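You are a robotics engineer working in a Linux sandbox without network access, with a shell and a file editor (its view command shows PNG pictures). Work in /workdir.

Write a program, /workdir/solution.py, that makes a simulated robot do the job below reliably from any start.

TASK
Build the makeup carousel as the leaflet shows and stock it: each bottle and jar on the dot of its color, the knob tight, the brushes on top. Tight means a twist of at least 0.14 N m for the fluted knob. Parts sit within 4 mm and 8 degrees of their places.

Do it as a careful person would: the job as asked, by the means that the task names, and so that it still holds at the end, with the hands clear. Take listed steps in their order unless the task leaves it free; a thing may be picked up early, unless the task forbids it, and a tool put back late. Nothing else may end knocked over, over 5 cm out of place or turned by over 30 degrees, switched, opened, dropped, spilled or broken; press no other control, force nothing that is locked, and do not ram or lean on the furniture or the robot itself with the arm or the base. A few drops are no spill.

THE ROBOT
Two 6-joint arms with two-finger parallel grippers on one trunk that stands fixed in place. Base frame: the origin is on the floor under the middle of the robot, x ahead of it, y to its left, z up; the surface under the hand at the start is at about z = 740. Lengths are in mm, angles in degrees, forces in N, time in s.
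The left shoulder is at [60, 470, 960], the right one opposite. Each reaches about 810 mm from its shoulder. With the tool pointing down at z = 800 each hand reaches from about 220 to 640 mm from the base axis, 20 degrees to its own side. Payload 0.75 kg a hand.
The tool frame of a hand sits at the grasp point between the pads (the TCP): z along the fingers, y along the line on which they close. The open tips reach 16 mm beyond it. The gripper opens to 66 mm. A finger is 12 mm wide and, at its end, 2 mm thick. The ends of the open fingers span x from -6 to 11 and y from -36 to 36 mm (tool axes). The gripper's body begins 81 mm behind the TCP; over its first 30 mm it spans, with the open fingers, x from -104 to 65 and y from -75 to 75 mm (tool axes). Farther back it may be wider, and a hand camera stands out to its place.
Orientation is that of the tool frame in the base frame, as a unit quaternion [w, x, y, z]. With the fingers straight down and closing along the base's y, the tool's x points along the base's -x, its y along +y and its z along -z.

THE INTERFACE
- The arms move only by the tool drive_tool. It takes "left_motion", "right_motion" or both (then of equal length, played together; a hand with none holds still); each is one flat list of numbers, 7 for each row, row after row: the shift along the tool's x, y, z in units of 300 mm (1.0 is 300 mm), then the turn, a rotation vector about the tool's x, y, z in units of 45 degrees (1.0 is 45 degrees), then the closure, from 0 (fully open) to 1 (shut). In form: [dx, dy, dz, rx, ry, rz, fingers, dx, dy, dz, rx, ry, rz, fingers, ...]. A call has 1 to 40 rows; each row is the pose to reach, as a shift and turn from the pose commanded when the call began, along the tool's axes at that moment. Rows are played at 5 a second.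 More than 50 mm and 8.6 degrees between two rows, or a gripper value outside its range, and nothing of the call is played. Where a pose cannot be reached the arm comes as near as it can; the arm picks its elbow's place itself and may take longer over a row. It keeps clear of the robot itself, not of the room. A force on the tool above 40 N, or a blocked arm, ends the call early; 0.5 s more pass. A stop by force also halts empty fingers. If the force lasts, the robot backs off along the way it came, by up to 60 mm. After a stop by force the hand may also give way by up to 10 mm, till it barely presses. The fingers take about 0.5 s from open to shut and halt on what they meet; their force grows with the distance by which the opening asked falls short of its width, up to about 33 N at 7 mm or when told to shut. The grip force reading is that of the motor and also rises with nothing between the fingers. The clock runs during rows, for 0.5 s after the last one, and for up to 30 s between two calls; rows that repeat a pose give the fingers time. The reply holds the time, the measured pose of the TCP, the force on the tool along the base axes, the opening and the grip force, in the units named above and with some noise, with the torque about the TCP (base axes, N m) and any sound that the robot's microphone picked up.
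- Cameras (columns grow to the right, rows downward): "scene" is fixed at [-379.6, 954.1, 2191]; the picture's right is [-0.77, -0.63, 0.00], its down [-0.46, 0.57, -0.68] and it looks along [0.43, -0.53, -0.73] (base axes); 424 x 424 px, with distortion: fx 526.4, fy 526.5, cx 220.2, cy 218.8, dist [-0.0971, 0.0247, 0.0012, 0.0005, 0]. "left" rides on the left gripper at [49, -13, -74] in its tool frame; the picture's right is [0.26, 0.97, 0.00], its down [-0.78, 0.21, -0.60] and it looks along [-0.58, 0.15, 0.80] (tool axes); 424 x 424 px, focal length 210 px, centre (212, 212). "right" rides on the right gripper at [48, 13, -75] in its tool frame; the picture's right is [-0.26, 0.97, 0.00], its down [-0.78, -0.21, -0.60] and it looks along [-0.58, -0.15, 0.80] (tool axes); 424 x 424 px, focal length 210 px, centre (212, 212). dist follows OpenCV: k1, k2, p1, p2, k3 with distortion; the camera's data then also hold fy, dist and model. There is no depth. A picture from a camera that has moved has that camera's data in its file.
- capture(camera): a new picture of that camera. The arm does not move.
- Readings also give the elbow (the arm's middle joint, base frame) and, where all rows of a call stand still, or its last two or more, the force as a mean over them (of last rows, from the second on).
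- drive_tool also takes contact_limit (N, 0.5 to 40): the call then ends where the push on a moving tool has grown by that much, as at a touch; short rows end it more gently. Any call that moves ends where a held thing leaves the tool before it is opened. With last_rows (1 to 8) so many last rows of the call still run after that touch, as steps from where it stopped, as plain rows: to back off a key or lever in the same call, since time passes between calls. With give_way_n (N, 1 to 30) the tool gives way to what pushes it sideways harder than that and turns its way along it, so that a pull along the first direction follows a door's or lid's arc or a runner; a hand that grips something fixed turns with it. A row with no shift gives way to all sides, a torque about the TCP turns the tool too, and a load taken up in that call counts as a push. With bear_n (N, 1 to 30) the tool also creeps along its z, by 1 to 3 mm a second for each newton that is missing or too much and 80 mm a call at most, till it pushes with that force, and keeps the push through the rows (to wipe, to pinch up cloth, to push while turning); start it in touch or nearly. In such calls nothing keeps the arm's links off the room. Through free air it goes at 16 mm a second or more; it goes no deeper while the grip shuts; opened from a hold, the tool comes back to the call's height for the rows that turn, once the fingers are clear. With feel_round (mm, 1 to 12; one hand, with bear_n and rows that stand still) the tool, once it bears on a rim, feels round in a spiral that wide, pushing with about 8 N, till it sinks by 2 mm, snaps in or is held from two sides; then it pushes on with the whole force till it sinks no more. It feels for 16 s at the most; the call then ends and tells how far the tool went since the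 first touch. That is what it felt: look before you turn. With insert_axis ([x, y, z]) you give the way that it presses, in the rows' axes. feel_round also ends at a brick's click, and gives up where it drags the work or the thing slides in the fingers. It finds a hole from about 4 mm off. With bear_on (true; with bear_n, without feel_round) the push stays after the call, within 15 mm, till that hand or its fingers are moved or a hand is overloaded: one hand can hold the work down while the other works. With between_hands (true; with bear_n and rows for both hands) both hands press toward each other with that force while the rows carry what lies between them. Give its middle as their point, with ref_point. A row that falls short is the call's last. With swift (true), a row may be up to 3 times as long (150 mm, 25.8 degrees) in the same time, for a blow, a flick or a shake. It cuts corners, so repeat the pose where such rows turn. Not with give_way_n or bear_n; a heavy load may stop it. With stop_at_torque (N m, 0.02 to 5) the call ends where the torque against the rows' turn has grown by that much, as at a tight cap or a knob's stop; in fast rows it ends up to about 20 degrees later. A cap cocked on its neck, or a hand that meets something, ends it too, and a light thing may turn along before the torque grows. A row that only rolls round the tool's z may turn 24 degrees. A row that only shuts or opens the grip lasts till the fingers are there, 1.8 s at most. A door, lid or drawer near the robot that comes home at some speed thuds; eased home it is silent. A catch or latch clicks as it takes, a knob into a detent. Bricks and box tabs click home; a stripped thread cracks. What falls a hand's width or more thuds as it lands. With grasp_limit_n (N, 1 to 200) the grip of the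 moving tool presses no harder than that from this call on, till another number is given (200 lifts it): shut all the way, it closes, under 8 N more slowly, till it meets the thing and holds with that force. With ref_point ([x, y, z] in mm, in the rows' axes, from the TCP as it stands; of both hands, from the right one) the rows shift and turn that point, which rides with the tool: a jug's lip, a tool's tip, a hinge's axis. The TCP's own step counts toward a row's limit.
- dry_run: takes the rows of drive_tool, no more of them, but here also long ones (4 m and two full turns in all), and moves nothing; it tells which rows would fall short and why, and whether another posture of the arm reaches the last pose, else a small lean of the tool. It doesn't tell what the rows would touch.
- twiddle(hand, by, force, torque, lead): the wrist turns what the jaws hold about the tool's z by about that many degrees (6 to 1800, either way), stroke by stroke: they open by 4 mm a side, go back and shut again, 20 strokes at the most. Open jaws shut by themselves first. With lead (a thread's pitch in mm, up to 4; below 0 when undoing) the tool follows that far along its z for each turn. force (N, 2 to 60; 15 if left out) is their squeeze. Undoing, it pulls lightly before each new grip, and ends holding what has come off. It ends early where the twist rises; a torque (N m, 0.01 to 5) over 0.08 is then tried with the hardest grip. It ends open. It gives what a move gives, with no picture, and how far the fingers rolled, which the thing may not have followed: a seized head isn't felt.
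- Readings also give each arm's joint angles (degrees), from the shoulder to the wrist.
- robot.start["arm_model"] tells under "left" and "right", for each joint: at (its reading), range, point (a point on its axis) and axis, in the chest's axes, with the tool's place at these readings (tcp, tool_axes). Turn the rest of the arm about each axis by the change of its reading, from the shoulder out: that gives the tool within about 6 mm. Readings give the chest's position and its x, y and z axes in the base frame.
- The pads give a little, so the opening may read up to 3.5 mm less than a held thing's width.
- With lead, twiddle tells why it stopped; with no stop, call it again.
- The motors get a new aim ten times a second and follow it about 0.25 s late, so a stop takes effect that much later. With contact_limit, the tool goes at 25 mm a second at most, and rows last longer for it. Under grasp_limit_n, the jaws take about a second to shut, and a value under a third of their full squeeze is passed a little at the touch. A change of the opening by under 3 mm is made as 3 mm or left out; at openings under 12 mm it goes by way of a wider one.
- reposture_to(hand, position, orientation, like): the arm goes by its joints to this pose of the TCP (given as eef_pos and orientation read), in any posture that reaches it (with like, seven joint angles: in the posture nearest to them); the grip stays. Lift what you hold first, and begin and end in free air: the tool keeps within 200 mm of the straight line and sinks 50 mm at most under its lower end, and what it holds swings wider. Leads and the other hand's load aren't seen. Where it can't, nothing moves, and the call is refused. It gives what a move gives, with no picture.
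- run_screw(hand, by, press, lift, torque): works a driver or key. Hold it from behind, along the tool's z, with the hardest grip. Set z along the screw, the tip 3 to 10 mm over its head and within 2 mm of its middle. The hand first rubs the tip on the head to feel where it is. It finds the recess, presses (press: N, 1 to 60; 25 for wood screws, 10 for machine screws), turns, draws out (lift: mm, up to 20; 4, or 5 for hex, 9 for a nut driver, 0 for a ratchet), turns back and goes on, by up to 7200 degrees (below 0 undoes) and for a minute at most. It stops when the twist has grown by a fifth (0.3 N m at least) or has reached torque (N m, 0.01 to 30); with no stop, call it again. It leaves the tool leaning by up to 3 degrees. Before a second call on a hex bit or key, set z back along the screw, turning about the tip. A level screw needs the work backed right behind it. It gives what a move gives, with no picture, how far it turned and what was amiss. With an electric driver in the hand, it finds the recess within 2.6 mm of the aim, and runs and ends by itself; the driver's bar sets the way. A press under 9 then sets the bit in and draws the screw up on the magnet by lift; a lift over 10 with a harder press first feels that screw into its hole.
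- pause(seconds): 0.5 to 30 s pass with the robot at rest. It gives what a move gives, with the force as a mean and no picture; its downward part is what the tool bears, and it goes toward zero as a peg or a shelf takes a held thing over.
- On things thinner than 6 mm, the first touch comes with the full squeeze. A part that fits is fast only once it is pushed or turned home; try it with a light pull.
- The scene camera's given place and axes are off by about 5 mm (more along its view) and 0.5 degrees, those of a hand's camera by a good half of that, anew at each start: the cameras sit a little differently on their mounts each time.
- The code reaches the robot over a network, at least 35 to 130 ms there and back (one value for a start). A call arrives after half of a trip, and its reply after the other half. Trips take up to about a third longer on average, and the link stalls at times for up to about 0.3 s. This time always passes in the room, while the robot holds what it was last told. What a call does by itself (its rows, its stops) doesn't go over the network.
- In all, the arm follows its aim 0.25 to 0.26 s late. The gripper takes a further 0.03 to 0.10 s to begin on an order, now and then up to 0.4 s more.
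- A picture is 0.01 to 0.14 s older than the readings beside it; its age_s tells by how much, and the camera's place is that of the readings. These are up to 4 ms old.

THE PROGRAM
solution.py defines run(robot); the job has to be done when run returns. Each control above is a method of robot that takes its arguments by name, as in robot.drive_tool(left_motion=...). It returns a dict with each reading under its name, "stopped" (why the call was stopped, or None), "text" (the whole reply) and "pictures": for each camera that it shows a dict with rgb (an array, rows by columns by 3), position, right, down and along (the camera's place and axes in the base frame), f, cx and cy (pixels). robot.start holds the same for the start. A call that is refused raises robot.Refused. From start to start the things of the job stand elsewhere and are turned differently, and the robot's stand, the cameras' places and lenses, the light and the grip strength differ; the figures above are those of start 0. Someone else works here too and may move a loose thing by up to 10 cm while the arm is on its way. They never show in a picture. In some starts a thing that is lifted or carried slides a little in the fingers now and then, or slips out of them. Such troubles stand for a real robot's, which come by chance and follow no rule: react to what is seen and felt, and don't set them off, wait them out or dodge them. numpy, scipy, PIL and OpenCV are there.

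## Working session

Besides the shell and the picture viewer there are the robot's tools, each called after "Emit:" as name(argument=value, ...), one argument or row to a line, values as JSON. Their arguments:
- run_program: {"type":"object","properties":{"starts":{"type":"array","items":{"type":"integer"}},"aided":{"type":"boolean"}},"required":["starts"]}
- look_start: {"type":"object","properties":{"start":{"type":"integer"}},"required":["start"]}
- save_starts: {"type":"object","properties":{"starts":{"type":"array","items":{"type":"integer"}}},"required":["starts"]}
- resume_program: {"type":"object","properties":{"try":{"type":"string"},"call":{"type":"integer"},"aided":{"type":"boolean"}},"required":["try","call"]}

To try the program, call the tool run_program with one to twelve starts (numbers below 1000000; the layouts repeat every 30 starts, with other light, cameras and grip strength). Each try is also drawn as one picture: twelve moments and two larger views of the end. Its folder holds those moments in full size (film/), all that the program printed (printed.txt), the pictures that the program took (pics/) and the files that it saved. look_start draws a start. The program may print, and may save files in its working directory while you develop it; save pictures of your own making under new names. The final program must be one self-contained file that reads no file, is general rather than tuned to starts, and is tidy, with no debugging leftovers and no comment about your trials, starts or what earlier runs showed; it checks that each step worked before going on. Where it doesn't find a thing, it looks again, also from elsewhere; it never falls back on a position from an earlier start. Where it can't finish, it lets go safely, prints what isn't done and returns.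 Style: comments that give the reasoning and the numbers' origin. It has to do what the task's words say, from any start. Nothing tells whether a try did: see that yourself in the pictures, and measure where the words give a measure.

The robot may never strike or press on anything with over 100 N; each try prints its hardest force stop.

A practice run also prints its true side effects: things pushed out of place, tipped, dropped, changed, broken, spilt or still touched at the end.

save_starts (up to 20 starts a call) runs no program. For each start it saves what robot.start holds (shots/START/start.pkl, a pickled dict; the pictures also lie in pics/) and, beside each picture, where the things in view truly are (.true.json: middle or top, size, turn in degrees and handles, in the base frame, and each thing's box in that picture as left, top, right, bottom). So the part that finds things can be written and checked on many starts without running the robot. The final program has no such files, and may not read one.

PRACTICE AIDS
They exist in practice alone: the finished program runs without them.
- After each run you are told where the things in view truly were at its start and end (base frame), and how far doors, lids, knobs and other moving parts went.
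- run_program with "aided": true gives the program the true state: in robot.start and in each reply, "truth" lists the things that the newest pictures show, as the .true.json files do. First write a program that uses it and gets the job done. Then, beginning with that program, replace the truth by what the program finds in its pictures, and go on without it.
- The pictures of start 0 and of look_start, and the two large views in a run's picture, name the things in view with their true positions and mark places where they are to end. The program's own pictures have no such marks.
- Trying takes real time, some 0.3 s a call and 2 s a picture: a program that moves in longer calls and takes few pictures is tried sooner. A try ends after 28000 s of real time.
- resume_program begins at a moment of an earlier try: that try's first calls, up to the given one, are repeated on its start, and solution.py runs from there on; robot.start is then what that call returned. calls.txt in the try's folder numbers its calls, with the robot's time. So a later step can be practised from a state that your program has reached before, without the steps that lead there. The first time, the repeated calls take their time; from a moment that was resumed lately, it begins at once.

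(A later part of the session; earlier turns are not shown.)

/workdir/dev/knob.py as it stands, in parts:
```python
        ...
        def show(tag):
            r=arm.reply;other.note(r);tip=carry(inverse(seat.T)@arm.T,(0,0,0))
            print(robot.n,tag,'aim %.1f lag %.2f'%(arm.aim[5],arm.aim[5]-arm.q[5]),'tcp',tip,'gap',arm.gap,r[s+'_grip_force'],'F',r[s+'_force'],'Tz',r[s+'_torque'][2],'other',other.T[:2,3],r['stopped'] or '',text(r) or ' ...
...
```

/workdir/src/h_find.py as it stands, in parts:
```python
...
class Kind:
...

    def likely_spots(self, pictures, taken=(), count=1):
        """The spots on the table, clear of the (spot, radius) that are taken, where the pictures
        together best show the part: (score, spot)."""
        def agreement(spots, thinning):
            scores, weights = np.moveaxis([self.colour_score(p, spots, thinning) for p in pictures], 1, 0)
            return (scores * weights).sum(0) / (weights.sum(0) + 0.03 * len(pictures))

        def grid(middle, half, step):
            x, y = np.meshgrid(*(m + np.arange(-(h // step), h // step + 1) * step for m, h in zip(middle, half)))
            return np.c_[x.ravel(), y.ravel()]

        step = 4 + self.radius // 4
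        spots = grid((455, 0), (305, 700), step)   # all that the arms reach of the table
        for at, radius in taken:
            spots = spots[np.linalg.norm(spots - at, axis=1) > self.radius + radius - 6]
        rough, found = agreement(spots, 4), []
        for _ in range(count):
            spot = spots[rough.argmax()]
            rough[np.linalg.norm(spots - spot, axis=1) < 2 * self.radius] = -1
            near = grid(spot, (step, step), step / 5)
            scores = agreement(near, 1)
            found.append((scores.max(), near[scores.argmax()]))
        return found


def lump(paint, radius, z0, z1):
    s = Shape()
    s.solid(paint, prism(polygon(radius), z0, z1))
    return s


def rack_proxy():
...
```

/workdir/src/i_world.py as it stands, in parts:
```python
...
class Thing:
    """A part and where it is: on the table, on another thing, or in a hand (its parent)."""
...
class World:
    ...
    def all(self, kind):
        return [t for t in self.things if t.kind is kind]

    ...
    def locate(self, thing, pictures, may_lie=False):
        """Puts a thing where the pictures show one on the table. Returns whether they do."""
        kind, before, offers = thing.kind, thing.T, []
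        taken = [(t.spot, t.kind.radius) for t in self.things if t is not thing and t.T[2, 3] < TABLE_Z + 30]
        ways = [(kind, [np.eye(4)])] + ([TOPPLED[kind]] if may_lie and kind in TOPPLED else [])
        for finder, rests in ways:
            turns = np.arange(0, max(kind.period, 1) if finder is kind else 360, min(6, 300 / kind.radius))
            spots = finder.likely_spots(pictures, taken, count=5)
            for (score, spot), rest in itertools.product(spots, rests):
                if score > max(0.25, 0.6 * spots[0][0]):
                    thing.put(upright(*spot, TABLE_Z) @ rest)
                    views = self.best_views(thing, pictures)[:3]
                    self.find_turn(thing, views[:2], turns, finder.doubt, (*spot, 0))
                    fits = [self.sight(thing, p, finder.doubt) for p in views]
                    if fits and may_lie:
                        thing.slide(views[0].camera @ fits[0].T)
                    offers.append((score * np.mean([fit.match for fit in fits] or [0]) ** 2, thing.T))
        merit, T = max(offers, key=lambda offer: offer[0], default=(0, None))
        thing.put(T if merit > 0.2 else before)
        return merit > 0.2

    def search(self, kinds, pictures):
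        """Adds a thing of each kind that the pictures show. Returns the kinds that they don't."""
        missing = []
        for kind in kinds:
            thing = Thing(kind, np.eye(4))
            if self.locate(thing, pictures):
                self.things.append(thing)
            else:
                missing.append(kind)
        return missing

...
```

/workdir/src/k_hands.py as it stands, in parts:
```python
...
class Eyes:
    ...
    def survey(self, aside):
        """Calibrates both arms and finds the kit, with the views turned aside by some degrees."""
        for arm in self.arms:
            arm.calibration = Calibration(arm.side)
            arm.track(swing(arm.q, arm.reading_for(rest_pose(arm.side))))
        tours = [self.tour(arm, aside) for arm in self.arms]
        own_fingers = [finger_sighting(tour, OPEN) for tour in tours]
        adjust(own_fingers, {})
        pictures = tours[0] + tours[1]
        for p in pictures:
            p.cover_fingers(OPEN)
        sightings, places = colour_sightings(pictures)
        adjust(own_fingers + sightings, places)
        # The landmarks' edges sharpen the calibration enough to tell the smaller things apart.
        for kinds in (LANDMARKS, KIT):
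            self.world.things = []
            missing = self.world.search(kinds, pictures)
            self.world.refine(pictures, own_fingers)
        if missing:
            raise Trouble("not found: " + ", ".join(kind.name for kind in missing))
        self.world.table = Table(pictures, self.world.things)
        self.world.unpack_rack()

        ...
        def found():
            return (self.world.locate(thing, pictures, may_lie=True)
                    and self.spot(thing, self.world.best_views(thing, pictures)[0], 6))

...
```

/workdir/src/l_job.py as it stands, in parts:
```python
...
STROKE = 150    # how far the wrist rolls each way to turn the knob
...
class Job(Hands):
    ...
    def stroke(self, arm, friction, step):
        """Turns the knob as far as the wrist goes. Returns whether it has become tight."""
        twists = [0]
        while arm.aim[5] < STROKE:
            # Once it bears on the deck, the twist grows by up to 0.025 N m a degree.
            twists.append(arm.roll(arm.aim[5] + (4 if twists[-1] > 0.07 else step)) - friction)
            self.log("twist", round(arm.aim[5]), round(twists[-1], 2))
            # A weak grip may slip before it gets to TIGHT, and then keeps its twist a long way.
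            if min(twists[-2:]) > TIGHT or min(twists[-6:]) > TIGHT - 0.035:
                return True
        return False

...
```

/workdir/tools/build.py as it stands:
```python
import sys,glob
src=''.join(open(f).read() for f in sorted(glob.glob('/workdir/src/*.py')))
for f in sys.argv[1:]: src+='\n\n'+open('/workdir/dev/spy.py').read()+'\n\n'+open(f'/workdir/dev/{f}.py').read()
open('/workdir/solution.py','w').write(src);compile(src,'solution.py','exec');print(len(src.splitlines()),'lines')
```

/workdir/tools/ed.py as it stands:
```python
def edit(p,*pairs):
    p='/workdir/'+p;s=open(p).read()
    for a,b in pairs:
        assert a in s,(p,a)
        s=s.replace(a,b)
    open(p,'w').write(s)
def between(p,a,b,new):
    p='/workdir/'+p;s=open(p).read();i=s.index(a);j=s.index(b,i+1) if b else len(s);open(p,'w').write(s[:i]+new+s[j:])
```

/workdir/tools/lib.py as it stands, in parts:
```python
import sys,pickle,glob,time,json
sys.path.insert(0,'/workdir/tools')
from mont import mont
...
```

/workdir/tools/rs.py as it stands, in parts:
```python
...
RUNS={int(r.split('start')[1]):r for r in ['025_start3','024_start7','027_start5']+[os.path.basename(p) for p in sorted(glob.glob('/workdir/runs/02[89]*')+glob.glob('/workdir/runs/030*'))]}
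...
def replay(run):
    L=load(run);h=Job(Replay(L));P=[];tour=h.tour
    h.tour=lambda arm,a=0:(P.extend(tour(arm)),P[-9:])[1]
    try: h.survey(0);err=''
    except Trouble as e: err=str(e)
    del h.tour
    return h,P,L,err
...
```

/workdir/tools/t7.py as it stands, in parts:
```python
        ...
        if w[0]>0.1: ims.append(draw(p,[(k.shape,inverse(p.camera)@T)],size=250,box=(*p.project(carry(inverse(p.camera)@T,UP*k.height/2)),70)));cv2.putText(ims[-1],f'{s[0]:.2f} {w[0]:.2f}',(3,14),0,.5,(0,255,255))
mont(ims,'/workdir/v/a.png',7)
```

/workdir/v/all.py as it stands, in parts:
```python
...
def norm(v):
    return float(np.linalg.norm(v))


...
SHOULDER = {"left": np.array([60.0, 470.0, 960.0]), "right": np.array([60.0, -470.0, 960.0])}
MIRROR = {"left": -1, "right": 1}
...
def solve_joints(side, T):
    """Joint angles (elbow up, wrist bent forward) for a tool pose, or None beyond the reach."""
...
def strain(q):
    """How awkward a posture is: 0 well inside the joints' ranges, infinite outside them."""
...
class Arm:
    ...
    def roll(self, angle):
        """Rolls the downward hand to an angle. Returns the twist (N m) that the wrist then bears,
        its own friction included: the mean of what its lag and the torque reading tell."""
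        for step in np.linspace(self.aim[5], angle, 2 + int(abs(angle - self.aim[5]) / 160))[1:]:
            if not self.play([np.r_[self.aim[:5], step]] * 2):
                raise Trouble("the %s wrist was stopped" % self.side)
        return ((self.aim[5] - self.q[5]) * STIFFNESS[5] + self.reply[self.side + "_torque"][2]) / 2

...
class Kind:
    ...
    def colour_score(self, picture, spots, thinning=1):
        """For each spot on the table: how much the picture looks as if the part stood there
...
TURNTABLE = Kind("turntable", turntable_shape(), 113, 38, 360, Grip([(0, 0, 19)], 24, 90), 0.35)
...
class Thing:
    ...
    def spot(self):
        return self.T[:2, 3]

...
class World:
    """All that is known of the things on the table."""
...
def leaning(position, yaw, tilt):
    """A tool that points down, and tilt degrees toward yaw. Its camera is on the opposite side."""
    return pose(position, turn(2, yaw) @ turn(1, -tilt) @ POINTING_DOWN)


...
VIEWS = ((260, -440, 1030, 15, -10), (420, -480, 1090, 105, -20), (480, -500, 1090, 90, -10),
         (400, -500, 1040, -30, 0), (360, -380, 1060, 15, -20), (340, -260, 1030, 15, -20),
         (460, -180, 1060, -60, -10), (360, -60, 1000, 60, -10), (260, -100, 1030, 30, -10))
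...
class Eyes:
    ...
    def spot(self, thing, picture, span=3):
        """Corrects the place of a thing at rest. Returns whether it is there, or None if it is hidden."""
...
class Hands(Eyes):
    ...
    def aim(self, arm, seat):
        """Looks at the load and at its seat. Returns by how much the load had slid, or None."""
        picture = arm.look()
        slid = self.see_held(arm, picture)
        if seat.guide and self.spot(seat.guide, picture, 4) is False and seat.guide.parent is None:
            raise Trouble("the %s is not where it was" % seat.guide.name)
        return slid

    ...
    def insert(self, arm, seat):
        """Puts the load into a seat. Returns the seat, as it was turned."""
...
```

```bash
cd /workdir/tools; cat > /tmp/d14.py <<'E'
import sys;sys.path.insert(0,'/workdir/tools')
from rs import *
old=World.locate
def locate(self, thing, pictures, may_lie=False):
    if thing.kind is TURNTABLE:
        k=thing.kind
        for th in (4,1):
          spots=np.array([(x,y) for x in np.arange(391,560,32) for y in np.arange(224,400,32)],float)
          scores, weights = np.moveaxis([k.colour_score(p, spots, th) for p in pictures], 1, 0)
          print(((scores * weights).sum(0) / (weights.sum(0) + 0.03 * len(pictures))).reshape(6,6))
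        print(pictures[0].calibration.values)
    return old(self,thing,pictures,may_lie)
World.locate=locate
h,P,L,err=replay(RUNS[14]);print(err)
print([(t.name,t.spot.round()) for t in h.world.things])
cv2.imwrite('/workdir/v/a.png',np.hstack([P[i].data['rgb'][...,::-1] for i in (1,4,5,6)]))
E
OMP_NUM_THREADS=1 python3 /tmp/d14.py
```

```text
[[0.32 0.38 0.41 0.44 0.49 0.41]
 [0.36 0.42 0.43 0.55 0.53 0.45]
 [0.33 0.46 0.53 0.68 0.63 0.6 ]
 [0.3  0.43 0.58 0.62 0.62 0.58]
 [0.28 0.43 0.54 0.61 0.62 0.54]
 [0.25 0.38 0.47 0.48 0.52 0.45]]
[[0.33 0.4  0.44 0.47 0.45 0.4 ]
 [0.37 0.44 0.52 0.59 0.52 0.48]
 [0.37 0.48 0.62 0.7  0.56 0.54]
 [0.37 0.47 0.6  0.65 0.58 0.53]
 [0.34 0.45 0.55 0.58 0.55 0.47]
 [0.33 0.42 0.48 0.48 0.48 0.42]]
[ 0.43  0.23 -0.24 -2.02 -0.83  2.53  0.    0.01 -0.04  0.01  0.02  0.   -0.7  -2.14 -2.22 -0.09  0.16 -0.11]
[[0.3  0.37 0.38 0.42 0.48 0.42]
 [0.29 0.38 0.42 0.51 0.5  0.41]
 [0.36 0.46 0.56 0.55 0.65 0.55]
 [0.34 0.41 0.61 0.63 0.58 0.55]
 [0.32 0.46 0.58 0.62 0.64 0.56]
 [0.29 0.41 0.52 0.57 0.58 0.48]]
[[0.33 0.39 0.41 0.44 0.43 0.39]
 [0.35 0.44 0.51 0.54 0.49 0.44]
 [0.39 0.49 0.62 0.64 0.56 0.51]
 [0.39 0.48 0.63 0.67 0.57 0.54]
 [0.37 0.48 0.6  0.61 0.57 0.48]
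 [0.36 0.45 0.53 0.54 0.51 0.45]]
[ 0.45 -0.26  0.26 -2.34 -2.18  2.15  0.   -0.01 -0.04 -0.06 -0.03 -0.   -0.54 -1.98 -2.22 -0.12  0.22 -0.12]
not found: turntable
[('foot', array([505.,  71.])), ('deck', array([ 589., -119.])), ('rack', array([ 550., -300.])), ('perfume', array([ 317., -284.])), ('purple lacquer', array([ 566., -404.])), ('red lacquer', array([296., -59.])), ('yellow jar', array([ 409., -265.])), ('teal jar', array([648.,  71.])), ('tan foundation', array([ 335., -383.])), ('brown foundation', array([314.,  42.])), ('brush', array([349., 596.])), ('brush', array([298., 348.])), ('brush', array([305., 228.])), ('brush', array([492., 546.])), ('glide ring', array([ 331., -136.])), ('column', array([425., 482.])), ('knob', array([350., 136.]))]
```

```bash
cd /workdir/tools; cat > /tmp/e.py <<'E'
import sys;sys.path.insert(0,'/workdir/tools')
from ed import *
edit('src/h_find.py',('''    def likely_spots(self, pictures, taken=(), count=1):
        """The spots on the table, clear of the (spot, radius) that are taken, where the pictures
        together best show the part: (score, spot)."""''','''    def likely_spots(self, pictures, taken=(), count=1, last=(0, 0)):
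        """The spots on the table, clear of the (spot, radius) that are taken, where the pictures
        together best show the part: (score, spot). Its last known spot is looked at first."""'''),
('''        rough, found = agreement(spots, 4), []
        for _ in range(count):
            spot = spots[rough.argmax()]
            rough[np.linalg.norm(spots - spot, axis=1) < 2 * self.radius] = -1
            near = grid(spot, (step, step), step / 5)
            scores = agreement(near, 1)
            found.append((scores.max(), near[scores.argmax()]))
        return found
''','''        rough, found = agreement(spots, 4), []
        seeds = [last] if np.linalg.norm(spots - last, axis=1).min() < step else []
        for _ in range(count):
            seeds.append(spots[rough.argmax()])
            rough[np.linalg.norm(spots - seeds[-1], axis=1) < 2 * self.radius] = -1
        for spot in seeds:
            for _ in range(3):   # uphill, until the best spot is no longer at the grid's border
                near = grid(spot, (step, step), step / 5)
                scores = agreement(near, 1)
                spot, moved = near[scores.argmax()], np.abs(near[scores.argmax()] - spot).max()
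                if moved < 0.7 * step:
                    break
            if all(norm(spot - other) > step / 4 for _, other in found):
                found.append((scores.max(), spot))
        return sorted(found, key=lambda offer: -offer[0])
'''))
edit('src/i_world.py',("finder.likely_spots(pictures, taken, count=5)","finder.likely_spots(pictures, taken, 5, before[:2, 3])"),
('''        """Adds a thing of each kind that the pictures show. Returns the kinds that they don't."""
        missing = []
        for kind in kinds:
            thing = Thing(kind, np.eye(4))
''','''        """Starts anew, with a thing of each kind that the pictures show. Returns the kinds that they don't."""
        earlier, self.things, missing = {t.kind: t.T for t in self.things}, [], []
        for kind in kinds:
            thing = Thing(kind, earlier.get(kind, np.eye(4)))
'''))
edit('src/k_hands.py',('''            self.world.things = []
''',''))
E
python3 /tmp/e.py; cd ..; python3 tools/build.py full; cd tools; cat lib.py | head -40; (OMP_NUM_THREADS=1 python3 rs.py 14 0 1 2 3 4 5 6 7 8 9 10 11 12 13 > /tmp/rs1.txt 2>&1 &  OMP_NUM_THREADS=1 python3 rs.py 15 16 17 18 19 20 21 22 23 24 25 26 27 28 29 > /tmp/rs2.txt 2>&1; wait); cat /tmp/rs1.txt /tmp/rs2.txt
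```

```text
2416 lines
import sys,pickle,glob,time,json
sys.path.insert(0,'/workdir/tools')
from mont import mont
exec(compile(''.join(open(f).read() for f in sorted(glob.glob('/workdir/src/*.py'))),'/workdir/v/all.py','exec'))
open('/workdir/v/all.py','w').write(''.join(open(f).read() for f in sorted(glob.glob('/workdir/src/*.py'))))
np.set_printoptions(linewidth=200,suppress=True,precision=2)
def draw(p,items,size=620,box=None,gamma=.8):
    px=np.vstack([p.outline(m[s],T)[0] for sh,T in items for m,s in [p.visible(sh,T)]]+[np.zeros((0,2))])
    if box is None: c=(px.min(0)+px.max(0))/2;r=(px.max(0)-px.min(0)).max()/2+8
    else: c=np.array(box[:2],float);r=box[2]
    z=size/2/r;M=np.array([[z,0,size/2-z*c[0]],[0,z,size/2-z*c[1]]])
    im=cv2.warpAffine((255*(np.asarray(p.data['rgb'])[...,::-1]/255)**gamma).astype('u1'),M,(size,size),flags=cv2.INTER_CUBIC)
    for q in px: cv2.circle(im,tuple(np.rint((q*z+M[:,2])*16).astype(int)),14,(0,0,255),-1,cv2.LINE_AA,4)
    return im
def survey_pictures(L):
    cal={s:Calibration(s) for s in SHOULDER};P=[];S0=[]
    for side in cal:
        S=[s for s in L["shots"] if s[0]==side];d=dict(S[0][3]["pictures"][side]);d["rgb"]=np.mean([s[3]["pictures"][side]["rgb"] for s in S],0)
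        f=Picture(d,None,None).fit(fingers_shape(S[0][2]),inverse(camera_mount(side)),firmness(Calibration.SPREAD[12:]),reaches=(24,16,10,6,4,3,2,1.5,1.5))
        S0.append(Sighting(cal[side],S[0][1],None,f))
    adjust(S0,{})
    for side,q,gap,r in L["shots"]:
        p=Picture(r["pictures"][side],cal[side],q);p.cover_fingers(gap);P.append(p)
    return cal,P,S0
def load(run):
    f=open(f'/workdir/runs/{run}/log.pkl','rb');x=pickle.load(f);n=int(run.split('start')[1])
    if isinstance(x,dict): return dict(x,n=n)
    L=dict(log=[x],states={},base=0,n=n)
    while 1:
        try: x=pickle.load(f)
        except Exception: return L
        L['states'].update(x) if isinstance(x,dict) else L['log'].append(x)
def truth(L):
    out={}
    for n,kw,r in L['log']:
        for t in r.get('truth') or []: out[(t['name'],*t['centre'])]=t
    return list(out.values())
exec(open('/workdir/dev/spy.py').read())
def state(run,key): return load_state(load(run)['states'][key][1],None)
def shots(run,h=None):
14  shift [-5.21  3.63] 0.2 max 0.9 purple lacquer yaw [] [('brush', array([349., 596.])), ('brush', array([298., 348.])), ('brush', array([492., 546.]))] 29
0  shift [-5.17 -3.63] -0.4 max 1.6 turntable yaw [] [('brush', array([260., 263.])), ('brush', array([259.,  82.])), ('brush', array([324., 402.])), ('brush', array([432., 422.]))] 25
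1  shift [-1.23 -7.25] -1.3 max 0.7 perfume yaw [] [('brush', array([269., 341.])), ('brush', array([217., 619.])), ('brush', array([220., 482.])), ('brush', array([239., 132.]))] 30
2  shift [-6.87 -2.15] -0.5 max 1.5 column yaw [] [('brush', array([498., 226.])), ('brush', array([313., 418.])), ('brush', array([296., 149.])), ('brush', array([404., 201.]))] 26
3  shift [ 2.74 -0.99] -0.2 max 1.4 column yaw [] [('brush', array([228., 105.])), ('brush', array([388., 448.])), ('brush', array([309., 444.]))] 31
4  shift [-1.59 -3.74] -0.5 max 1.9 brush yaw [] [('brush', array([345., 500.])), ('brush', array([318., 259.])), ('brush', array([460., 477.]))] 27
5  shift [ 9.47 -0.27] -0.3 max 1.0 foot yaw [] [('brush', array([250., 586.])), ('brush', array([223., 442.])), ('brush', array([278., 330.]))] 28
6  shift [-3.95  0.58] 0.0 max 0.8 teal jar yaw [] [('brush', array([309., 506.])), ('brush', array([265., 303.])), ('brush', array([242., 191.])), ('brush', array([253., 446.]))] 24
7  shift [0.41 0.  ] 0.1 max 0.9 foot yaw [] [('brush', array([267., 529.])), ('brush', array([266., 290.])), ('brush', array([264.,  72.])), ('brush', array([390., 199.]))] 24
8  shift [-5.44 -3.41] -0.5 max 1.1 foot yaw [] [('brush', array([393., 574.])), ('brush', array([405., 227.])), ('brush', array([367., 298.])), ('brush', array([385., 427.]))] 26
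9  shift [-2.61 -3.01] -0.4 max 0.8 turntable yaw [] [('brush', array([253., 507.])), ('brush', array([264., 643.])), ('brush', array([253., 403.]))] 27
10  shift [-3.23 -1.83] 0.1 max 1.2 column yaw [('brown foundation', -3)] [('brush', array([328., 609.])), ('brush', array([265., 380.])), ('brush', array([408., 575.]))] 22
11  shift [-3.54  2.17] 0.4 max 1.1 teal jar yaw [] [('brush', array([289., 662.])), ('brush', array([288., 358.])), ('brush', array([479., 206.]))] 23
12  shift [4.47 1.21] 0.4 max 1.8 turntable yaw [] [('brush', array([300., 495.])), ('brush', array([243., 197.])), ('brush', array([310., 229.])), ('brush', array([310., 363.]))] 23
13  shift [ 1.27 -2.43] -0.4 max 1.1 red lacquer yaw [] [('brush', array([236., 350.])), ('brush', array([308., 631.])), ('brush', array([407., 608.])), ('brush', array([264., 449.]))] 23
15  shift [-4.94 -5.71] -0.6 max 1.6 brush yaw [] [('brush', array([354., 558.])), ('brush', array([265., 415.]))] 30
16  shift [3.53 2.16] 0.4 max 1.9 teal jar yaw [] [('brush', array([267., 299.])), ('brush', array([245., 160.])), ('brush', array([381., 622.])), ('brush', array([258., 437.]))] 26
17  shift [ 3.52 -2.01] -0.2 max 1.5 turntable yaw [] [('brush', array([210., 376.])), ('brush', array([229., 648.])), ('brush', array([386., 306.])), ('brush', array([519., 200.]))] 28
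18  shift [-1.94 -2.94] -0.2 max 0.9 foot yaw [] [('brush', array([343.,  88.])), ('brush', array([398., 560.])), ('brush', array([278., 456.]))] 27
19  shift [-1.46  1.38] -0.1 max 1.6 foot yaw [] [('brush', array([423., 564.])), ('brush', array([334., 452.]))] 28
20  shift [-3.91 -0.  ] -0.1 max 1.1 perfume yaw [] [('brush', array([289., 541.])), ('brush', array([332., 638.]))] 28
21  shift [-3.27 -3.19] -0.6 max 1.1 foot yaw [] [('brush', array([295., 493.])), ('brush', array([308., 573.])), ('brush', array([410., 354.])), ('brush', array([296., 404.]))] 30
22  shift [1.89 1.08] 0.1 max 1.3 purple lacquer yaw [] [('brush', array([405., 265.])), ('brush', array([393., 624.])), ('brush', array([289., 313.])), ('brush', array([303., 407.]))] 28
23  shift [-3.   -5.93] -0.9 max 1.6 column yaw [] [('brush', array([239., 487.])), ('brush', array([247., 380.])), ('brush', array([405., -29.])), ('brush', array([425., 540.]))] 25
24  shift [-3.1  -0.69] 0.2 max 1.6 tan foundation yaw [('tan foundation', -3)] [('brush', array([245., 163.])), ('brush', array([212., 534.])), ('brush', array([355., 631.]))] 24
25  shift [2.8  1.84] 0.5 max 0.8 teal jar yaw [] [('brush', array([237., 319.])), ('brush', array([229., 552.])), ('brush', array([220., 459.])), ('brush', array([215., 395.]))] 25
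26  shift [-1.2  -4.05] -0.6 max 0.9 yellow jar yaw [] [('brush', array([332., 115.])), ('brush', array([293., 338.])), ('brush', array([458., 636.])), ('brush', array([411., 504.]))] 20
27  shift [ 7.78 -4.65] -0.6 max 0.6 yellow jar yaw [] [('brush', array([221., 472.])), ('brush', array([236., 408.])), ('brush', array([251., 297.]))] 24
28  shift [-2.55 -3.6 ] -0.3 max 1.2 turntable yaw [('deck', 4), ('brown foundation', -3)] [('brush', array([372., 601.])), ('brush', array([552., 182.])), ('brush', array([432., 187.])), ('brush', array([309., 134.]))] 21
29  shift [5.83 2.74] 0.5 max 1.4 column yaw [('column', -3)] [('brush', array([319., 171.])), ('brush', array([250., 212.])), ('brush', array([281., 343.])), ('brush', array([435., 167.]))] 20
```

```bash
cd /workdir/tools; (OMP_NUM_THREADS=1 timeout 560 python3 dry.py 0 1 2 3 4 5 6 7 8 9 10 11 12 13 14 > /tmp/dr1.txt 2>&1 &  OMP_NUM_THREADS=1 timeout 560 python3 dry.py 15 16 17 18 19 20 21 22 23 24 25 26 27 28 29 > /tmp/dr2.txt 2>&1; wait); cat /tmp/dr1.txt /tmp/dr2.txt | cut -c1-420
```

```text
0 [611, 528] >jar:r0 >col:r0 >kno:r0 rin:r1 tur:l1 jar:r1 jar:r1 lac:r0 lac:r0 per:r0 fou:r0 fou:r0 col:r0 div:r3 div:r3 div:r1 div:r1 dec:r0 kno:r0 bru:l1 bru:l0 bru:r0 bru:l0 2904 27  
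1 [575, 541] >lac:l0 >jar:r0 >kno:l0 rin:l2 tur:l0 jar:r1 jar:l1 lac:r0 lac:l0 per:r0 fou:r0 fou:r0 col:l1 div:r3 div:r3 div:r2 div:r0 dec:r0 kno:l0 bru:l1 bru:l1 bru:l0 bru:l0 3054 29  
2 [573, 522] >lac:r0 >fou:r0 >rin:l0 rin:l2 tur:l0 jar:r1 jar:r1 lac:r0 lac:r0 per:r0 fou:r0 fou:r0 col:l0 div:r3 div:r3 div:r1 div:r0 dec:r0 kno:r0 bru:l0 bru:l0 bru:l0 bru:l0 2698 25  
3 [573, 522] >jar:r0 >jar:r0 >fou:r0 rin:r2 tur:l0 jar:r1 jar:r1 lac:r0 lac:r0 per:r0 fou:r0 fou:r0 col:l1 div:r3 div:r2 div:r2 div:r0 dec:r0 kno:r0 bru:l1 bru:l0 bru:l0 bru:l0 3109 32  
4 [573, 522] >jar:l0 >kno:r0 rin:r1 tur:l0 jar:r1 jar:l1 lac:r0 lac:r0 per:r0 fou:r0 fou:r0 col:l0 div:r3 div:r3 div:r1 div:r1 dec:r0 kno:r0 bru:l0 bru:l0 bru:l0 bru:l0 2869 26  
5 [594, 544] >lac:r0 >jar:r0 >kno:l0 rin:l2 tur:l1 jar:r1 jar:r1 lac:r0 lac:r0 per:r0 fou:r0 fou:r1 col:l0 div:r3 div:r3 div:r3 div:r0 dec:r0 kno:l0 bru:l1 bru:l1 bru:l0 bru:l0 2835 27  
6 [587, 519] >lac:r0 >jar:r0 >fou:r0 rin:r1 tur:l1 jar:r0 jar:r1 lac:r0 lac:r0 per:r0 fou:r0 fou:r0 col:r0 div:r3 div:r3 div:r1 div:r0 dec:r0 kno:r1 bru:l1 bru:l1 bru:l0 bru:l0 2821 26  
7 [568, 516] >jar:r0 >bru:l0 rin:r1 tur:l0 jar:r1 jar:r1 lac:r0 lac:r0 per:r0 fou:r0 fou:l0 col:l0 div:r3 div:r3 div:r1 div:r0 dec:r0 kno:r0 bru:l0 bru:l0 bru:l0 bru:l0 2841 26  
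8 [597, 530] >per:r0 >lac:r1 >lac:l0 >rin:r0 >kno:r0 rin:r1 tur:l1 jar:r1 jar:r1 lac:r0 lac:l1 per:r0 fou:r0 fou:r0 col:l0 div:r3 div:r3 div:r2 div:r1 dec:r0 kno:r0 bru:l1 bru:l0 bru:l0 bru:l0 3216 26  
9 [573, 522] >jar:r0 >rin:r0 rin:r2 tur:l0 jar:r1 jar:r1 lac:r0 lac:r0 per:r0 fou:r0 fou:l0 col:l0 div:r3 div:r3 div:r1 div:r0 dec:r1 kno:l0 bru:l0 bru:l0 bru:l0 bru:l0 2750 25  
10 [573, 522] >lac:r0 >jar:l0 >rin:r0 >kno:r0 rin:r2 tur:l0 jar:r1 jar:l1 lac:r0 lac:l1 per:r0 fou:r0 fou:r0 col:l0 div:r3 div:r3 div:r1 div:r0 dec:r0 kno:r0 bru:l0 bru:l0 bru:l0 bru:l0 3180 24  
11 [532, 532] >bru:l0 >rin:l0 >kno:r0 rin:l1 tur:l0 jar:r0 jar:l2 lac:r0 lac:r0 per:r0 fou:r0 fou:l0 col:l0 div:r3 div:r3 div:r2 div:r0 dec:r0 kno:r0 bru:l0 bru:l0 bru:l0 bru:l0 2888 27  
12 [550, 515] >lac:r0 >rin:r0 >col:l0 rin:r1 tur:l0 jar:r1 jar:r1 lac:r0 lac:r0 per:r0 fou:r0 fou:r0 col:l0 div:r3 div:r3 div:r1 div:r0 dec:r0 kno:r0 bru:l0 bru:l0 bru:l0 bru:l0 2865 25  
13 [586, 499] >jar:r0 >fou:l0 >rin:r0 rin:r1 tur:l1 jar:r0 jar:l2 lac:r0 lac:l0 per:r0 fou:r0 fou:l1 col:l0 div:r3 div:r2 div:r1 div:r0 dec:r0 kno:l0 bru:l1 bru:l0 bru:l0 bru:l0 3008 25  
14 [582, 513] >lac:r0 >fou:l0 >rin:r0 rin:r2 tur:l0 jar:r1 jar:l3 lac:r0 lac:r0 per:r0 fou:r0 fou:l0 col:l0 div:r3 div:r3 div:r1 div:r0 dec:r0 kno:l0 bru:l0 bru:l0 bru:l0 bru:l0 2979 26  
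15 [524, 541] >per:l0 >kno:l0 rin:r2 tur:l0 jar:r1 jar:r1 lac:r0 lac:r0 per:l0 fou:r0 fou:r0 col:l0 div:r3 div:r3 div:r2 div:r1 dec:r0 kno:l0 bru:l0 bru:l0 bru:l0 bru:l0 2906 25  
16 [575, 541] >jar:r0 >jar:l0 >rin:r0 >kno:r0 rin:r1 tur:l0 jar:r1 jar:l1 lac:r0 lac:r0 per:r0 fou:l0 fou:r0 col:l0 div:r3 div:r3 div:r2 div:r0 dec:r1 kno:r0 bru:l0 bru:l0 bru:l0 bru:l0 3232 29  
17 [555, 520] >dec:r0 >lac:r0 >fou:r0 rin:l2 tur:l0 jar:r2 jar:r1 lac:r0 lac:r0 per:r0 fou:l0 fou:r0 col:l0 div:r3 div:r3 div:r1 div:r0 dec:r0 kno:l0 bru:l1 bru:l0 bru:l0 bru:l0 2777 30  
18 [559, 525] >jar:l0 >bru:l0 rin:r1 tur:l0 jar:l1 jar:r1 lac:r0 lac:r0 per:r0 fou:r0 fou:r0 col:l0 div:r3 div:r3 div:r1 div:r0 dec:r0 kno:r0 bru:l0 bru:l0 bru:l0 bru:l0 2881 27  
19 [555, 520] >jar:l0 >rin:r0 >kno:r0 rin:r1 tur:l0 jar:r1 jar:l1 lac:r0 lac:r0 per:r0 fou:r0 fou:l0 col:l0 div:r3 div:r3 div:r2 div:r1 dec:r0 kno:r0 bru:l0 bru:l0 bru:l0 bru:l0 2971 26  
20 [577, 508] >fou:r0 >fou:r0 >rin:l0 rin:l2 tur:l0 jar:r1 jar:l3 lac:r0 lac:r0 per:r0 fou:r0 fou:r0 col:l0 div:r3 div:r3 div:r1 div:r0 dec:r0 kno:l0 bru:l0 bru:l0 bru:l0 bru:l0 2888 23  
21 [555, 520] >per:r0 >lac:r0 >rin:l0 >kno:l0 rin:l2 tur:l0 jar:r0 jar:l2 lac:r0 lac:r0 per:r0 fou:r0 fou:r0 col:l0 div:r3 div:r3 div:r1 div:r0 dec:r1 kno:l0 bru:l0 bru:l0 bru:l0 bru:l0 3056 25  
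22 [573, 522] >lac:r0 >jar:l0 >rin:r0 >kno:r0 rin:r1 tur:l0 jar:r1 jar:l2 lac:r0 lac:r1 per:r0 fou:r0 fou:r0 col:l0 div:r3 div:r3 div:r1 div:r0 dec:r1 kno:r0 bru:l0 bru:l0 bru:l0 bru:l0 3152 24  
23 [582, 513] >lac:r0 >fou:l0 >bru:r0 >rin:r0 >kno:r0 rin:r2 tur:l0 jar:r0 jar:r1 lac:r0 lac:r0 per:r0 fou:r0 fou:l1 col:l0 div:r3 div:r3 div:r1 div:r0 dec:r0 kno:r0 bru:l1 bru:l0 bru:l0 bru:r0 3200 27  
24 [611, 528] >dec:r0 >kno:r0 rin:r1 tur:l1 jar:r1 jar:r1 lac:r0 lac:r0 per:r2 fou:r0 fou:l2 col:l1 div:r3 div:r3 div:r1 div:r1 dec:r0 kno:r0 bru:l1 bru:l1 bru:l1 bru:l0 2798 35  
25 [573, 522] >lac:r0 >lac:r0 >fou:r0 >fou:r0 rin:r2 tur:l0 jar:r0 jar:r1 lac:r0 lac:r0 per:r0 fou:r0 fou:r0 col:l0 div:r3 div:r2 div:r2 div:r0 dec:r0 kno:r0 bru:l1 bru:l1 bru:l1 bru:l0 2940 27  
26 [590, 485] >per:r0 >lac:l0 >rin:r0 rin:r1 tur:l1 jar:r1 >jar:r9 jar:r1 lac:r0 lac:l1 per:r0 fou:r0 fou:r0 col:l0 div:r3 div:r3 div:r0 div:r0 dec:r0 kno:r0 bru:l1 bru:l0 bru:l0 bru:l0 2975 25  
27 [541, 524] >per:l0 >jar:r0 >bru:l0 >rin:r0 rin:r2 tur:l0 jar:r1 jar:r1 lac:r0 lac:r0 per:l0 fou:r0 fou:r0 col:l0 div:r3 div:r2 div:r2 div:r0 dec:r0 kno:l0 bru:l1 bru:l0 bru:l0 bru:l0 3239 26  
28 [582, 513] >lac:r0 >jar:r0 >fou:r0 >rin:l0 rin:l2 tur:l0 jar:r0 jar:r1 lac:r0 lac:r0 per:r0 fou:r0 fou:r0 col:l0 div:r3 div:r3 div:r1 div:r0 dec:r1 kno:r0 bru:l1 bru:l0 bru:l0 bru:l0 2994 26  
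29 [573, 522] >lac:l0 >col:l0 rin:r1 tur:l0 jar:r1 jar:r2 lac:r0 lac:l0 per:r0 fou:r0 fou:r0 col:l0 div:r3 div:r3 div:r1 div:r0 dec:r0 kno:r0 bru:l0 bru:l0 bru:l0 bru:l0 2804 27  
```

```bash
cd /workdir; cat > /tmp/e.py <<'E'
import sys;sys.path.insert(0,'/workdir/tools')
from ed import *
edit('src/l_job.py',('''            twists.append(arm.roll(arm.aim[5] + (4 if twists[-1] > 0.07 else step)) - friction)
''','''            angle = min(arm.aim[5] + (4 if twists[-1] > 0.07 else step), STROKE + 8)
            twists.append(arm.roll(angle) - friction)
'''))
E
python3 /tmp/e.py; python3 tools/build.py full; cat > /tmp/t.py <<'E'
import sys;sys.path.insert(0,'/workdir/tools')
from lib import *
for side in SHOULDER:
  s=MIRROR[side]
  for aside in (0,20,-20):
    out=[]
    for x, y, z, yaw, tilt in VIEWS:
        T = leaning((x - abs(aside) / 2, y * s, z), (yaw + aside) * s, tilt)
        q=solve_joints(side,T);out.append(round(strain(q),1))
    print(side,aside,out)
E
python3 /tmp/t.py; free -m
```

```text
2417 lines
left 0 [0.0, 0.0, 0.1, 0.0, 0.4, 0.2, 0.2, 1.0, 0.1]
left 20 [0.0, 0.0, 0.0, 0.0, 0.3, 0.2, 0.4, 0.6, 0.1]
left -20 [0.0, 0.1, 0.2, 0.0, 0.3, 0.1, 0.0, 0.7, 0.0]
right 0 [0.0, 0.0, 0.1, 0.0, 0.4, 0.2, 0.2, 1.0, 0.1]
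right 20 [0.0, 0.0, 0.0, 0.0, 0.3, 0.2, 0.4, 0.6, 0.1]
right -20 [0.0, 0.1, 0.2, 0.0, 0.3, 0.1, 0.0, 0.7, 0.0]
               total        used        free      shared  buff/cache   available
Mem:            3984         329        3409          13         472        3654
Swap:              0           0           0
```

Emit:
run_program(
  starts=[2,4,12,24,1,6],
  aided=true,
)

```text
start 2: the program ran to its end; ended at 1551 s after 845 calls; force stops 0; side effects: none; picture: runs/032_start2/film.png
truly, at the start (base frame, mm): carousel foot middle [576.0, 60.0, 766.0], turned -15.0 degrees; glide ring middle [323.0, 60.0, 746.0], turned 86.0 degrees; big turntable middle [503.0, 411.0, 759.0], turned 79.0 degrees; nail lacquer middle [408.0, -98.0, 777.0], turned 52.0 degrees; nail lacquer middle [393.0, -407.0, 777.0], turned -7.0 degrees; balm jar middle [512.0, -84.0, 760.0], turned -22.0 degrees; balm jar middle [451.0, -457.0, 760.0], turned 14.0 degrees; foundation bottle middle [370.0, -326.0, 781.0], turned 89.0 degrees; foundation bottle middle [292.0, -42.0, 781.0], turned 4.0 degrees; perfume bottle middle [645.0, -383.0, 779.0], turned 54.0 degrees; grooved column middle [394.0, 132.0, 801.0], turned -90.0 degrees; divider middle [541.0, -303.0, 794.0], turned 0.0 degrees; divider middle [541.0, -331.0, 794.0], turned 180.0 degrees; divider middle [541.0, -359.0, 794.0], turned 0.0 degrees; divider middle [541.0, -387.0, 794.0], turned 180.0 degrees; top deck middle [674.0, -161.0, 750.0], turned 72.0 degrees
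truly, at the end (base frame, mm): big turntable middle [342.0, -25.0, 785.0], turned -19.0 degrees; nail lacquer middle [353.0, -105.0, 808.0], turned 46.0 degrees; nail lacquer middle [399.0, -83.0, 808.0], turned -51.0 degrees; balm jar middle [422.0, -14.0, 791.0], turned 46.0 degrees; balm jar middle [400.0, 32.0, 791.0], turned 121.0 degrees; foundation bottle middle [331.0, 55.0, 812.0], turned 72.0 degrees; foundation bottle middle [285.0, 33.0, 812.0], turned -17.0 degrees; perfume bottle middle [273.0, -61.0, 810.0], turned 160.0 degrees; grooved column middle [342.0, -25.0, 832.0], turned -20.0 degrees; divider middle [540.0, -303.0, 794.0], turned 0.0 degrees; divider middle [284.0, -6.0, 821.0], turned 162.0 degrees; divider middle [541.0, -359.0, 794.0], turned 0.0 degrees; divider middle [322.0, -84.0, 821.0], turned -109.0 degrees; top deck middle [674.0, -161.0, 750.0], turned 72.0 degrees; kabuki brush middle [494.0, 222.0, 775.0], turned -9.0 degrees; kabuki brush middle [291.0, 147.0, 775.0], turned 111.0 degrees
612 Try 3 with the divider: the rack is not to be found.
670 Try 4 with the divider: the rack is not to be found.
728 Try 5 with the divider: the rack is not to be found.
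786 Try 6 with the divider: the rack is not to be found.
844 Try 7 with the divider: the rack is not to be found.
845 Giving up: the divider would not go into its place.
845 Not done: the deck is not in its place; the brush is not in its place; the brush is not in its place; the brush is not in its place; the brush is not in its

start 4: the program ran to its end; ended at 1587 s after 814 calls; force stops 0; side effects: none; picture: runs/032_start4/film.png
truly, at the start (base frame, mm): carousel foot middle [497.0, -5.0, 766.0], turned -97.0 degrees; glide ring middle [313.0, -165.0, 746.0], turned 72.0 degrees; big turntable middle [513.0, 223.0, 759.0], turned 96.0 degrees; nail lacquer middle [420.0, -165.0, 777.0], turned -10.0 degrees; nail lacquer middle [413.0, -414.0, 777.0], turned -49.0 degrees; balm jar middle [323.0, 79.0, 760.0], turned 25.0 degrees; balm jar middle [310.0, -345.0, 760.0], turned -120.0 degrees; foundation bottle middle [533.0, -133.0, 781.0], turned -96.0 degrees; perfume bottle middle [444.0, -296.0, 779.0], turned -148.0 degrees; grooved column middle [322.0, 181.0, 801.0], turned -135.0 degrees; divider middle [628.0, -381.0, 794.0], turned 16.0 degrees; divider middle [635.0, -408.0, 794.0], turned -164.0 degrees; divider middle [643.0, -435.0, 794.0], turned 16.0 degrees; divider middle [650.0, -462.0, 794.0], turned -164.0 degrees; top deck middle [659.0, -221.0, 750.0], turned -66.0 degrees; kabuki brush middle [437.0, 391.0, 775.0], turned 69.0 degrees
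truly, at the end (base frame, mm): big turntable middle [346.0, -32.0, 785.0], turned 156.0 degrees; nail lacquer middle [343.0, 49.0, 808.0], turned -56.0 degrees; nail lacquer middle [295.0, 31.0, 808.0], turned -88.0 degrees; balm jar middle [264.0, -36.0, 791.0], turned -176.0 degrees; foundation bottle middle [396.0, -95.0, 812.0], turned -115.0 degrees; perfume bottle middle [418.0, -3.0, 810.0], turned 156.0 degrees; grooved column middle [345.0, -32.0, 832.0], turned 156.0 degrees; divider middle [628.0, -381.0, 794.0], turned 16.0 degrees; divider middle [635.0, -408.0, 794.0], turned -164.0 degrees; divider middle [643.0, -435.0, 794.0], turned 16.0 degrees; divider middle [289.0, -8.0, 821.0], turned 156.0 degrees; top deck middle [659.0, -221.0, 750.0], turned -66.0 degrees; kabuki brush middle [437.0, 391.0, 775.0], turned 69.0 degrees; kabuki brush middle [320.0, 258.0, 775.0], turned 71.0 degrees; kabuki brush middle [349.0, 499.0, 775.0], turned 20.0 degrees; kabuki brush middle [465.0, 475.0, 775.0], turned -104.0 degrees
589 Try 3 with the divider: the rack is not to be found.
645 Try 4 with the divider: the rack is not to be found.
701 Try 5 with the divider: the rack is not to be found.
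757 Try 6 with the divider: the rack is not to be found.
813 Try 7 with the divider: the rack is not to be found.
814 Giving up: the divider would not go into its place.
814 Not done: the deck is not in its place; the brush is not in its place; the brush is not in its place; the brush is not in its place; the brush is not in its

start 12: the program ran to its end; ended at 1587 s after 831 calls; force stops 0; side effects: none; picture: runs/032_start12/film.png
truly, at the start (base frame, mm): carousel foot middle [418.0, 81.0, 766.0], turned -77.0 degrees; glide ring middle [241.0, -57.0, 746.0], turned 91.0 degrees; big turntable middle [473.0, 314.0, 759.0], turned -91.0 degrees; nail lacquer middle [335.0, -270.0, 777.0], turned -92.0 degrees; nail lacquer middle [379.0, -110.0, 777.0], turned 126.0 degrees; balm jar middle [340.0, -200.0, 760.0], turned -35.0 degrees; balm jar middle [344.0, -404.0, 760.0], turned -79.0 degrees; foundation bottle middle [459.0, -389.0, 781.0], turned 40.0 degrees; foundation bottle middle [463.0, -65.0, 781.0], turned -151.0 degrees; perfume bottle middle [406.0, -487.0, 779.0], turned -91.0 degrees; grooved column middle [272.0, 49.0, 801.0], turned -74.0 degrees; divider middle [577.0, -319.0, 794.0], turned 28.0 degrees; divider middle [591.0, -344.0, 794.0], turned -152.0 degrees; divider middle [604.0, -369.0, 794.0], turned 28.0 degrees; divider middle [617.0, -393.0, 794.0], turned -152.0 degrees; top deck middle [603.0, -156.0, 750.0], turned 166.0 degrees
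truly, at the end (base frame, mm): big turntable middle [324.0, -11.0, 785.0], turned 65.0 degrees; nail lacquer middle [405.0, -9.0, 808.0], turned -170.0 degrees; nail lacquer middle [388.0, 40.0, 808.0], turned 42.0 degrees; balm jar middle [321.0, 70.0, 791.0], turned 75.0 degrees; balm jar middle [274.0, 53.0, 791.0], turned -102.0 degrees; foundation bottle middle [243.0, -14.0, 812.0], turned 67.0 degrees; foundation bottle middle [259.0, -62.0, 812.0], turned -115.0 degrees; perfume bottle middle [352.0, -84.0, 810.0], turned -115.0 degrees; grooved column middle [323.0, -11.0, 832.0], turned 155.0 degrees; divider middle [591.0, -344.0, 794.0], turned -152.0 degrees; divider middle [604.0, -369.0, 794.0], turned 28.0 degrees; divider middle [260.0, 19.0, 829.0], turned 155.0 degrees; top deck middle [603.0, -156.0, 750.0], turned 166.0 degrees; kabuki brush middle [311.0, 231.0, 775.0], turned -130.0 degrees; kabuki brush middle [244.0, 198.0, 775.0], turned -83.0 degrees; kabuki brush middle [299.0, 497.0, 775.0], turned -85.0 degrees
598 Try 3 with the divider: the rack is not to be found.
656 Try 4 with the divider: the rack is not to be found.
714 Try 5 with the divider: the rack is not to be found.
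772 Try 6 with the divider: the rack is not to be found.
830 Try 7 with the divider: the rack is not to be found.
831 Giving up: the divider would not go into its place.
831 Not done: the deck is not in its place; the brush is not in its place; the brush is not in its place; the brush is not in its place; the brush is not in its

start 24: the program ran to its end; ended at 1172 s after 711 calls; force stops 0; side effects: none; picture: runs/032_start24/film.png
truly, at the start (base frame, mm): carousel foot middle [396.0, 90.0, 766.0], turned -90.0 degrees; glide ring middle [256.0, -40.0, 746.0], turned -106.0 degrees; big turntable middle [423.0, 337.0, 759.0], turned 104.0 degrees; nail lacquer middle [277.0, -268.0, 777.0], turned 43.0 degrees; nail lacquer middle [570.0, -351.0, 777.0], turned 75.0 degrees; balm jar middle [251.0, 70.0, 760.0], turned 26.0 degrees; balm jar middle [253.0, -168.0, 760.0], turned 4.0 degrees; foundation bottle middle [279.0, -378.0, 781.0], turned 162.0 degrees; foundation bottle middle [507.0, 42.0, 781.0], turned 158.0 degrees; perfume bottle middle [223.0, -396.0, 779.0], turned 104.0 degrees; grooved column middle [236.0, 230.0, 801.0], turned -110.0 degrees; divider middle [437.0, -256.0, 794.0], turned 1.0 degrees; divider middle [438.0, -284.0, 794.0], turned -179.0 degrees; divider middle [438.0, -312.0, 794.0], turned 1.0 degrees; divider middle [439.0, -340.0, 794.0], turned -179.0 degrees; top deck middle [441.0, -135.0, 750.0], turned -75.0 degrees
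truly, at the end (base frame, mm): big turntable middle [374.0, -44.0, 785.0], turned 156.0 degrees; nail lacquer middle [371.0, 36.0, 808.0], turned -44.0 degrees; nail lacquer middle [323.0, 18.0, 808.0], turned 95.0 degrees; balm jar middle [293.0, -48.0, 791.0], turned 64.0 degrees; balm jar middle [311.0, -95.0, 791.0], turned 61.0 degrees; foundation bottle middle [378.0, -125.0, 812.0], turned -114.0 degrees; foundation bottle middle [425.0, -108.0, 812.0], turned 155.0 degrees; perfume bottle middle [447.0, -16.0, 810.0], turned -25.0 degrees; grooved column middle [374.0, -44.0, 832.0], turned -23.0 degrees; divider middle [437.0, -256.0, 794.0], turned 2.0 degrees; divider middle [349.0, -101.0, 821.0], turned -115.0 degrees; divider middle [400.0, 12.0, 821.0], turned 65.0 degrees; divider middle [318.0, -19.0, 821.0], turned 155.0 degrees; top deck middle [522.0, -504.0, 750.0], turned -90.0 degrees; kabuki brush middle [232.0, 305.0, 775.0], turned -79.0 degrees; kabuki brush middle [241.0, 163.0, 775.0], turned -81.0 degrees
643 Try 3 with the divider: the fingers missed the divider.
658 Try 4 with the divider: the fingers missed the divider.
677 Try 5 with the divider: the fingers missed the divider.
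692 Try 6 with the divider: the fingers missed the divider.
708 Try 7 with the divider: the fingers missed the divider.
709 Giving up: the divider would not go into its place.
711 Not done: the deck is not in its place; the brush is not in its place; the brush is not in its place; the brush is not in its place; the brush is not in its

start 1: the program ran to its end; ended at 1611 s after 815 calls; force stops 0; side effects: none; picture: runs/032_start1/film.png
truly, at the start (base frame, mm): carousel foot middle [383.0, 127.0, 766.0], turned -95.0 degrees; glide ring middle [528.0, 137.0, 746.0], turned 106.0 degrees; big turntable middle [410.0, 494.0, 759.0], turned 88.0 degrees; nail lacquer middle [311.0, -6.0, 777.0], turned 97.0 degrees; nail lacquer middle [276.0, -254.0, 777.0], turned -105.0 degrees; balm jar middle [237.0, 240.0, 760.0], turned -63.0 degrees; balm jar middle [304.0, -84.0, 760.0], turned -146.0 degrees; foundation bottle middle [212.0, -78.0, 781.0], turned 70.0 degrees; foundation bottle middle [205.0, -319.0, 781.0], turned -30.0 degrees; perfume bottle middle [325.0, -192.0, 779.0], turned 133.0 degrees; grooved column middle [509.0, 251.0, 801.0], turned 171.0 degrees; divider middle [460.0, -234.0, 794.0], turned -25.0 degrees; divider middle [449.0, -259.0, 794.0], turned 155.0 degrees; divider middle [437.0, -285.0, 794.0], turned -25.0 degrees; divider middle [425.0, -310.0, 794.0], turned 155.0 degrees; top deck middle [563.0, -79.0, 750.0], turned 139.0 degrees
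truly, at the end (base frame, mm): big turntable middle [360.0, -24.0, 785.0], turned 158.0 degrees; nail lacquer middle [353.0, 56.0, 808.0], turned -11.0 degrees; nail lacquer middle [306.0, 37.0, 808.0], turned -161.0 degrees; balm jar middle [280.0, -31.0, 791.0], turned 70.0 degrees; foundation bottle middle [367.0, -104.0, 812.0], turned -111.0 degrees; foundation bottle middle [413.0, -84.0, 812.0], turned 157.0 degrees; perfume bottle middle [431.0, 8.0, 810.0], turned 159.0 degrees; grooved column middle [360.0, -24.0, 832.0], turned -22.0 degrees; divider middle [459.0, -233.0, 802.0], turned -26.0 degrees; divider middle [449.0, -259.0, 794.0], turned 155.0 degrees; divider middle [437.0, -285.0, 794.0], turned -25.0 degrees; divider middle [425.0, -310.0, 794.0], turned 155.0 degrees; top deck middle [563.0, -79.0, 750.0], turned 139.0 degrees; kabuki brush middle [277.0, 336.0, 775.0], turned -52.0 degrees; kabuki brush middle [242.0, 128.0, 775.0], turned 25.0 degrees; kabuki brush middle [230.0, 478.0, 775.0], turned 47.0 degrees
594 Try 3 with the divider: the rack is not to be found.
649 Try 4 with the divider: the rack is not to be found.
704 Try 5 with the divider: the rack is not to be found.
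759 Try 6 with the divider: the rack is not to be found.
814 Try 7 with the divider: the rack is not to be found.
815 Giving up: the divider would not go into its place.
815 Not done: the deck is not in its place; the brush is not in its place; the brush is not in its place; the brush is not in its place; the brush is not in its

start 6: the program ran to its end; ended at 1471 s after 801 calls; force stops 0; side effects: none; picture: runs/032_start6/film.png
truly, at the start (base frame, mm): carousel foot middle [423.0, 30.0, 766.0], turned -89.0 degrees; glide ring middle [266.0, -159.0, 746.0], turned 179.0 degrees; big turntable middle [443.0, 306.0, 759.0], turned -11.0 degrees; nail lacquer middle [306.0, -89.0, 777.0], turned 42.0 degrees; nail lacquer middle [250.0, -335.0, 777.0], turned -92.0 degrees; balm jar middle [387.0, -95.0, 760.0], turned 121.0 degrees; balm jar middle [273.0, -235.0, 760.0], turned -82.0 degrees; foundation bottle middle [631.0, -398.0, 781.0], turned -142.0 degrees; foundation bottle middle [355.0, -162.0, 781.0], turned 117.0 degrees; perfume bottle middle [427.0, -272.0, 779.0], turned -102.0 degrees; grooved column middle [238.0, 77.0, 801.0], turned -88.0 degrees; divider middle [523.0, -309.0, 794.0], turned 7.0 degrees; divider middle [527.0, -337.0, 794.0], turned -173.0 degrees; divider middle [530.0, -364.0, 794.0], turned 7.0 degrees; divider middle [534.0, -392.0, 794.0], turned -173.0 degrees; top deck middle [549.0, -161.0, 750.0], turned 160.0 degrees
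truly, at the end (base frame, mm): big turntable middle [358.0, -31.0, 785.0], turned -108.0 degrees; nail lacquer middle [278.0, -43.0, 808.0], turned -26.0 degrees; nail lacquer middle [302.0, -89.0, 808.0], turned 171.0 degrees; balm jar middle [371.0, -112.0, 791.0], turned -126.0 degrees; balm jar middle [416.0, -88.0, 791.0], turned -20.0 degrees; foundation bottle middle [438.0, -19.0, 812.0], turned -106.0 degrees; foundation bottle middle [415.0, 27.0, 812.0], turned 161.0 degrees; perfume bottle middle [321.0, 38.0, 810.0], turned 73.0 degrees; grooved column middle [358.0, -31.0, 832.0], turned 162.0 degrees; divider middle [523.0, -309.0, 794.0], turned 7.0 degrees; divider middle [527.0, -337.0, 794.0], turned -173.0 degrees; divider middle [530.0, -364.0, 794.0], turned 7.0 degrees; divider middle [534.0, -392.0, 794.0], turned -173.0 degrees; top deck middle [549.0, -161.0, 750.0], turned 160.0 degrees; kabuki brush middle [238.0, 191.0, 775.0], turned -177.0 degrees; kabuki brush middle [248.0, 445.0, 775.0], turned -101.0 degrees
576 Try 3 with the divider: the rack is not to be found.
632 Try 4 with the divider: the rack is not to be found.
688 Try 5 with the divider: the rack is not to be found.
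744 Try 6 with the divider: the rack is not to be found.
800 Try 7 with the divider: the rack is not to be found.
801 Giving up: the divider would not go into its place.
801 Not done: the deck is not in its place; the brush is not in its place; the brush is not in its place; the brush is not in its place; the brush is not in its
```

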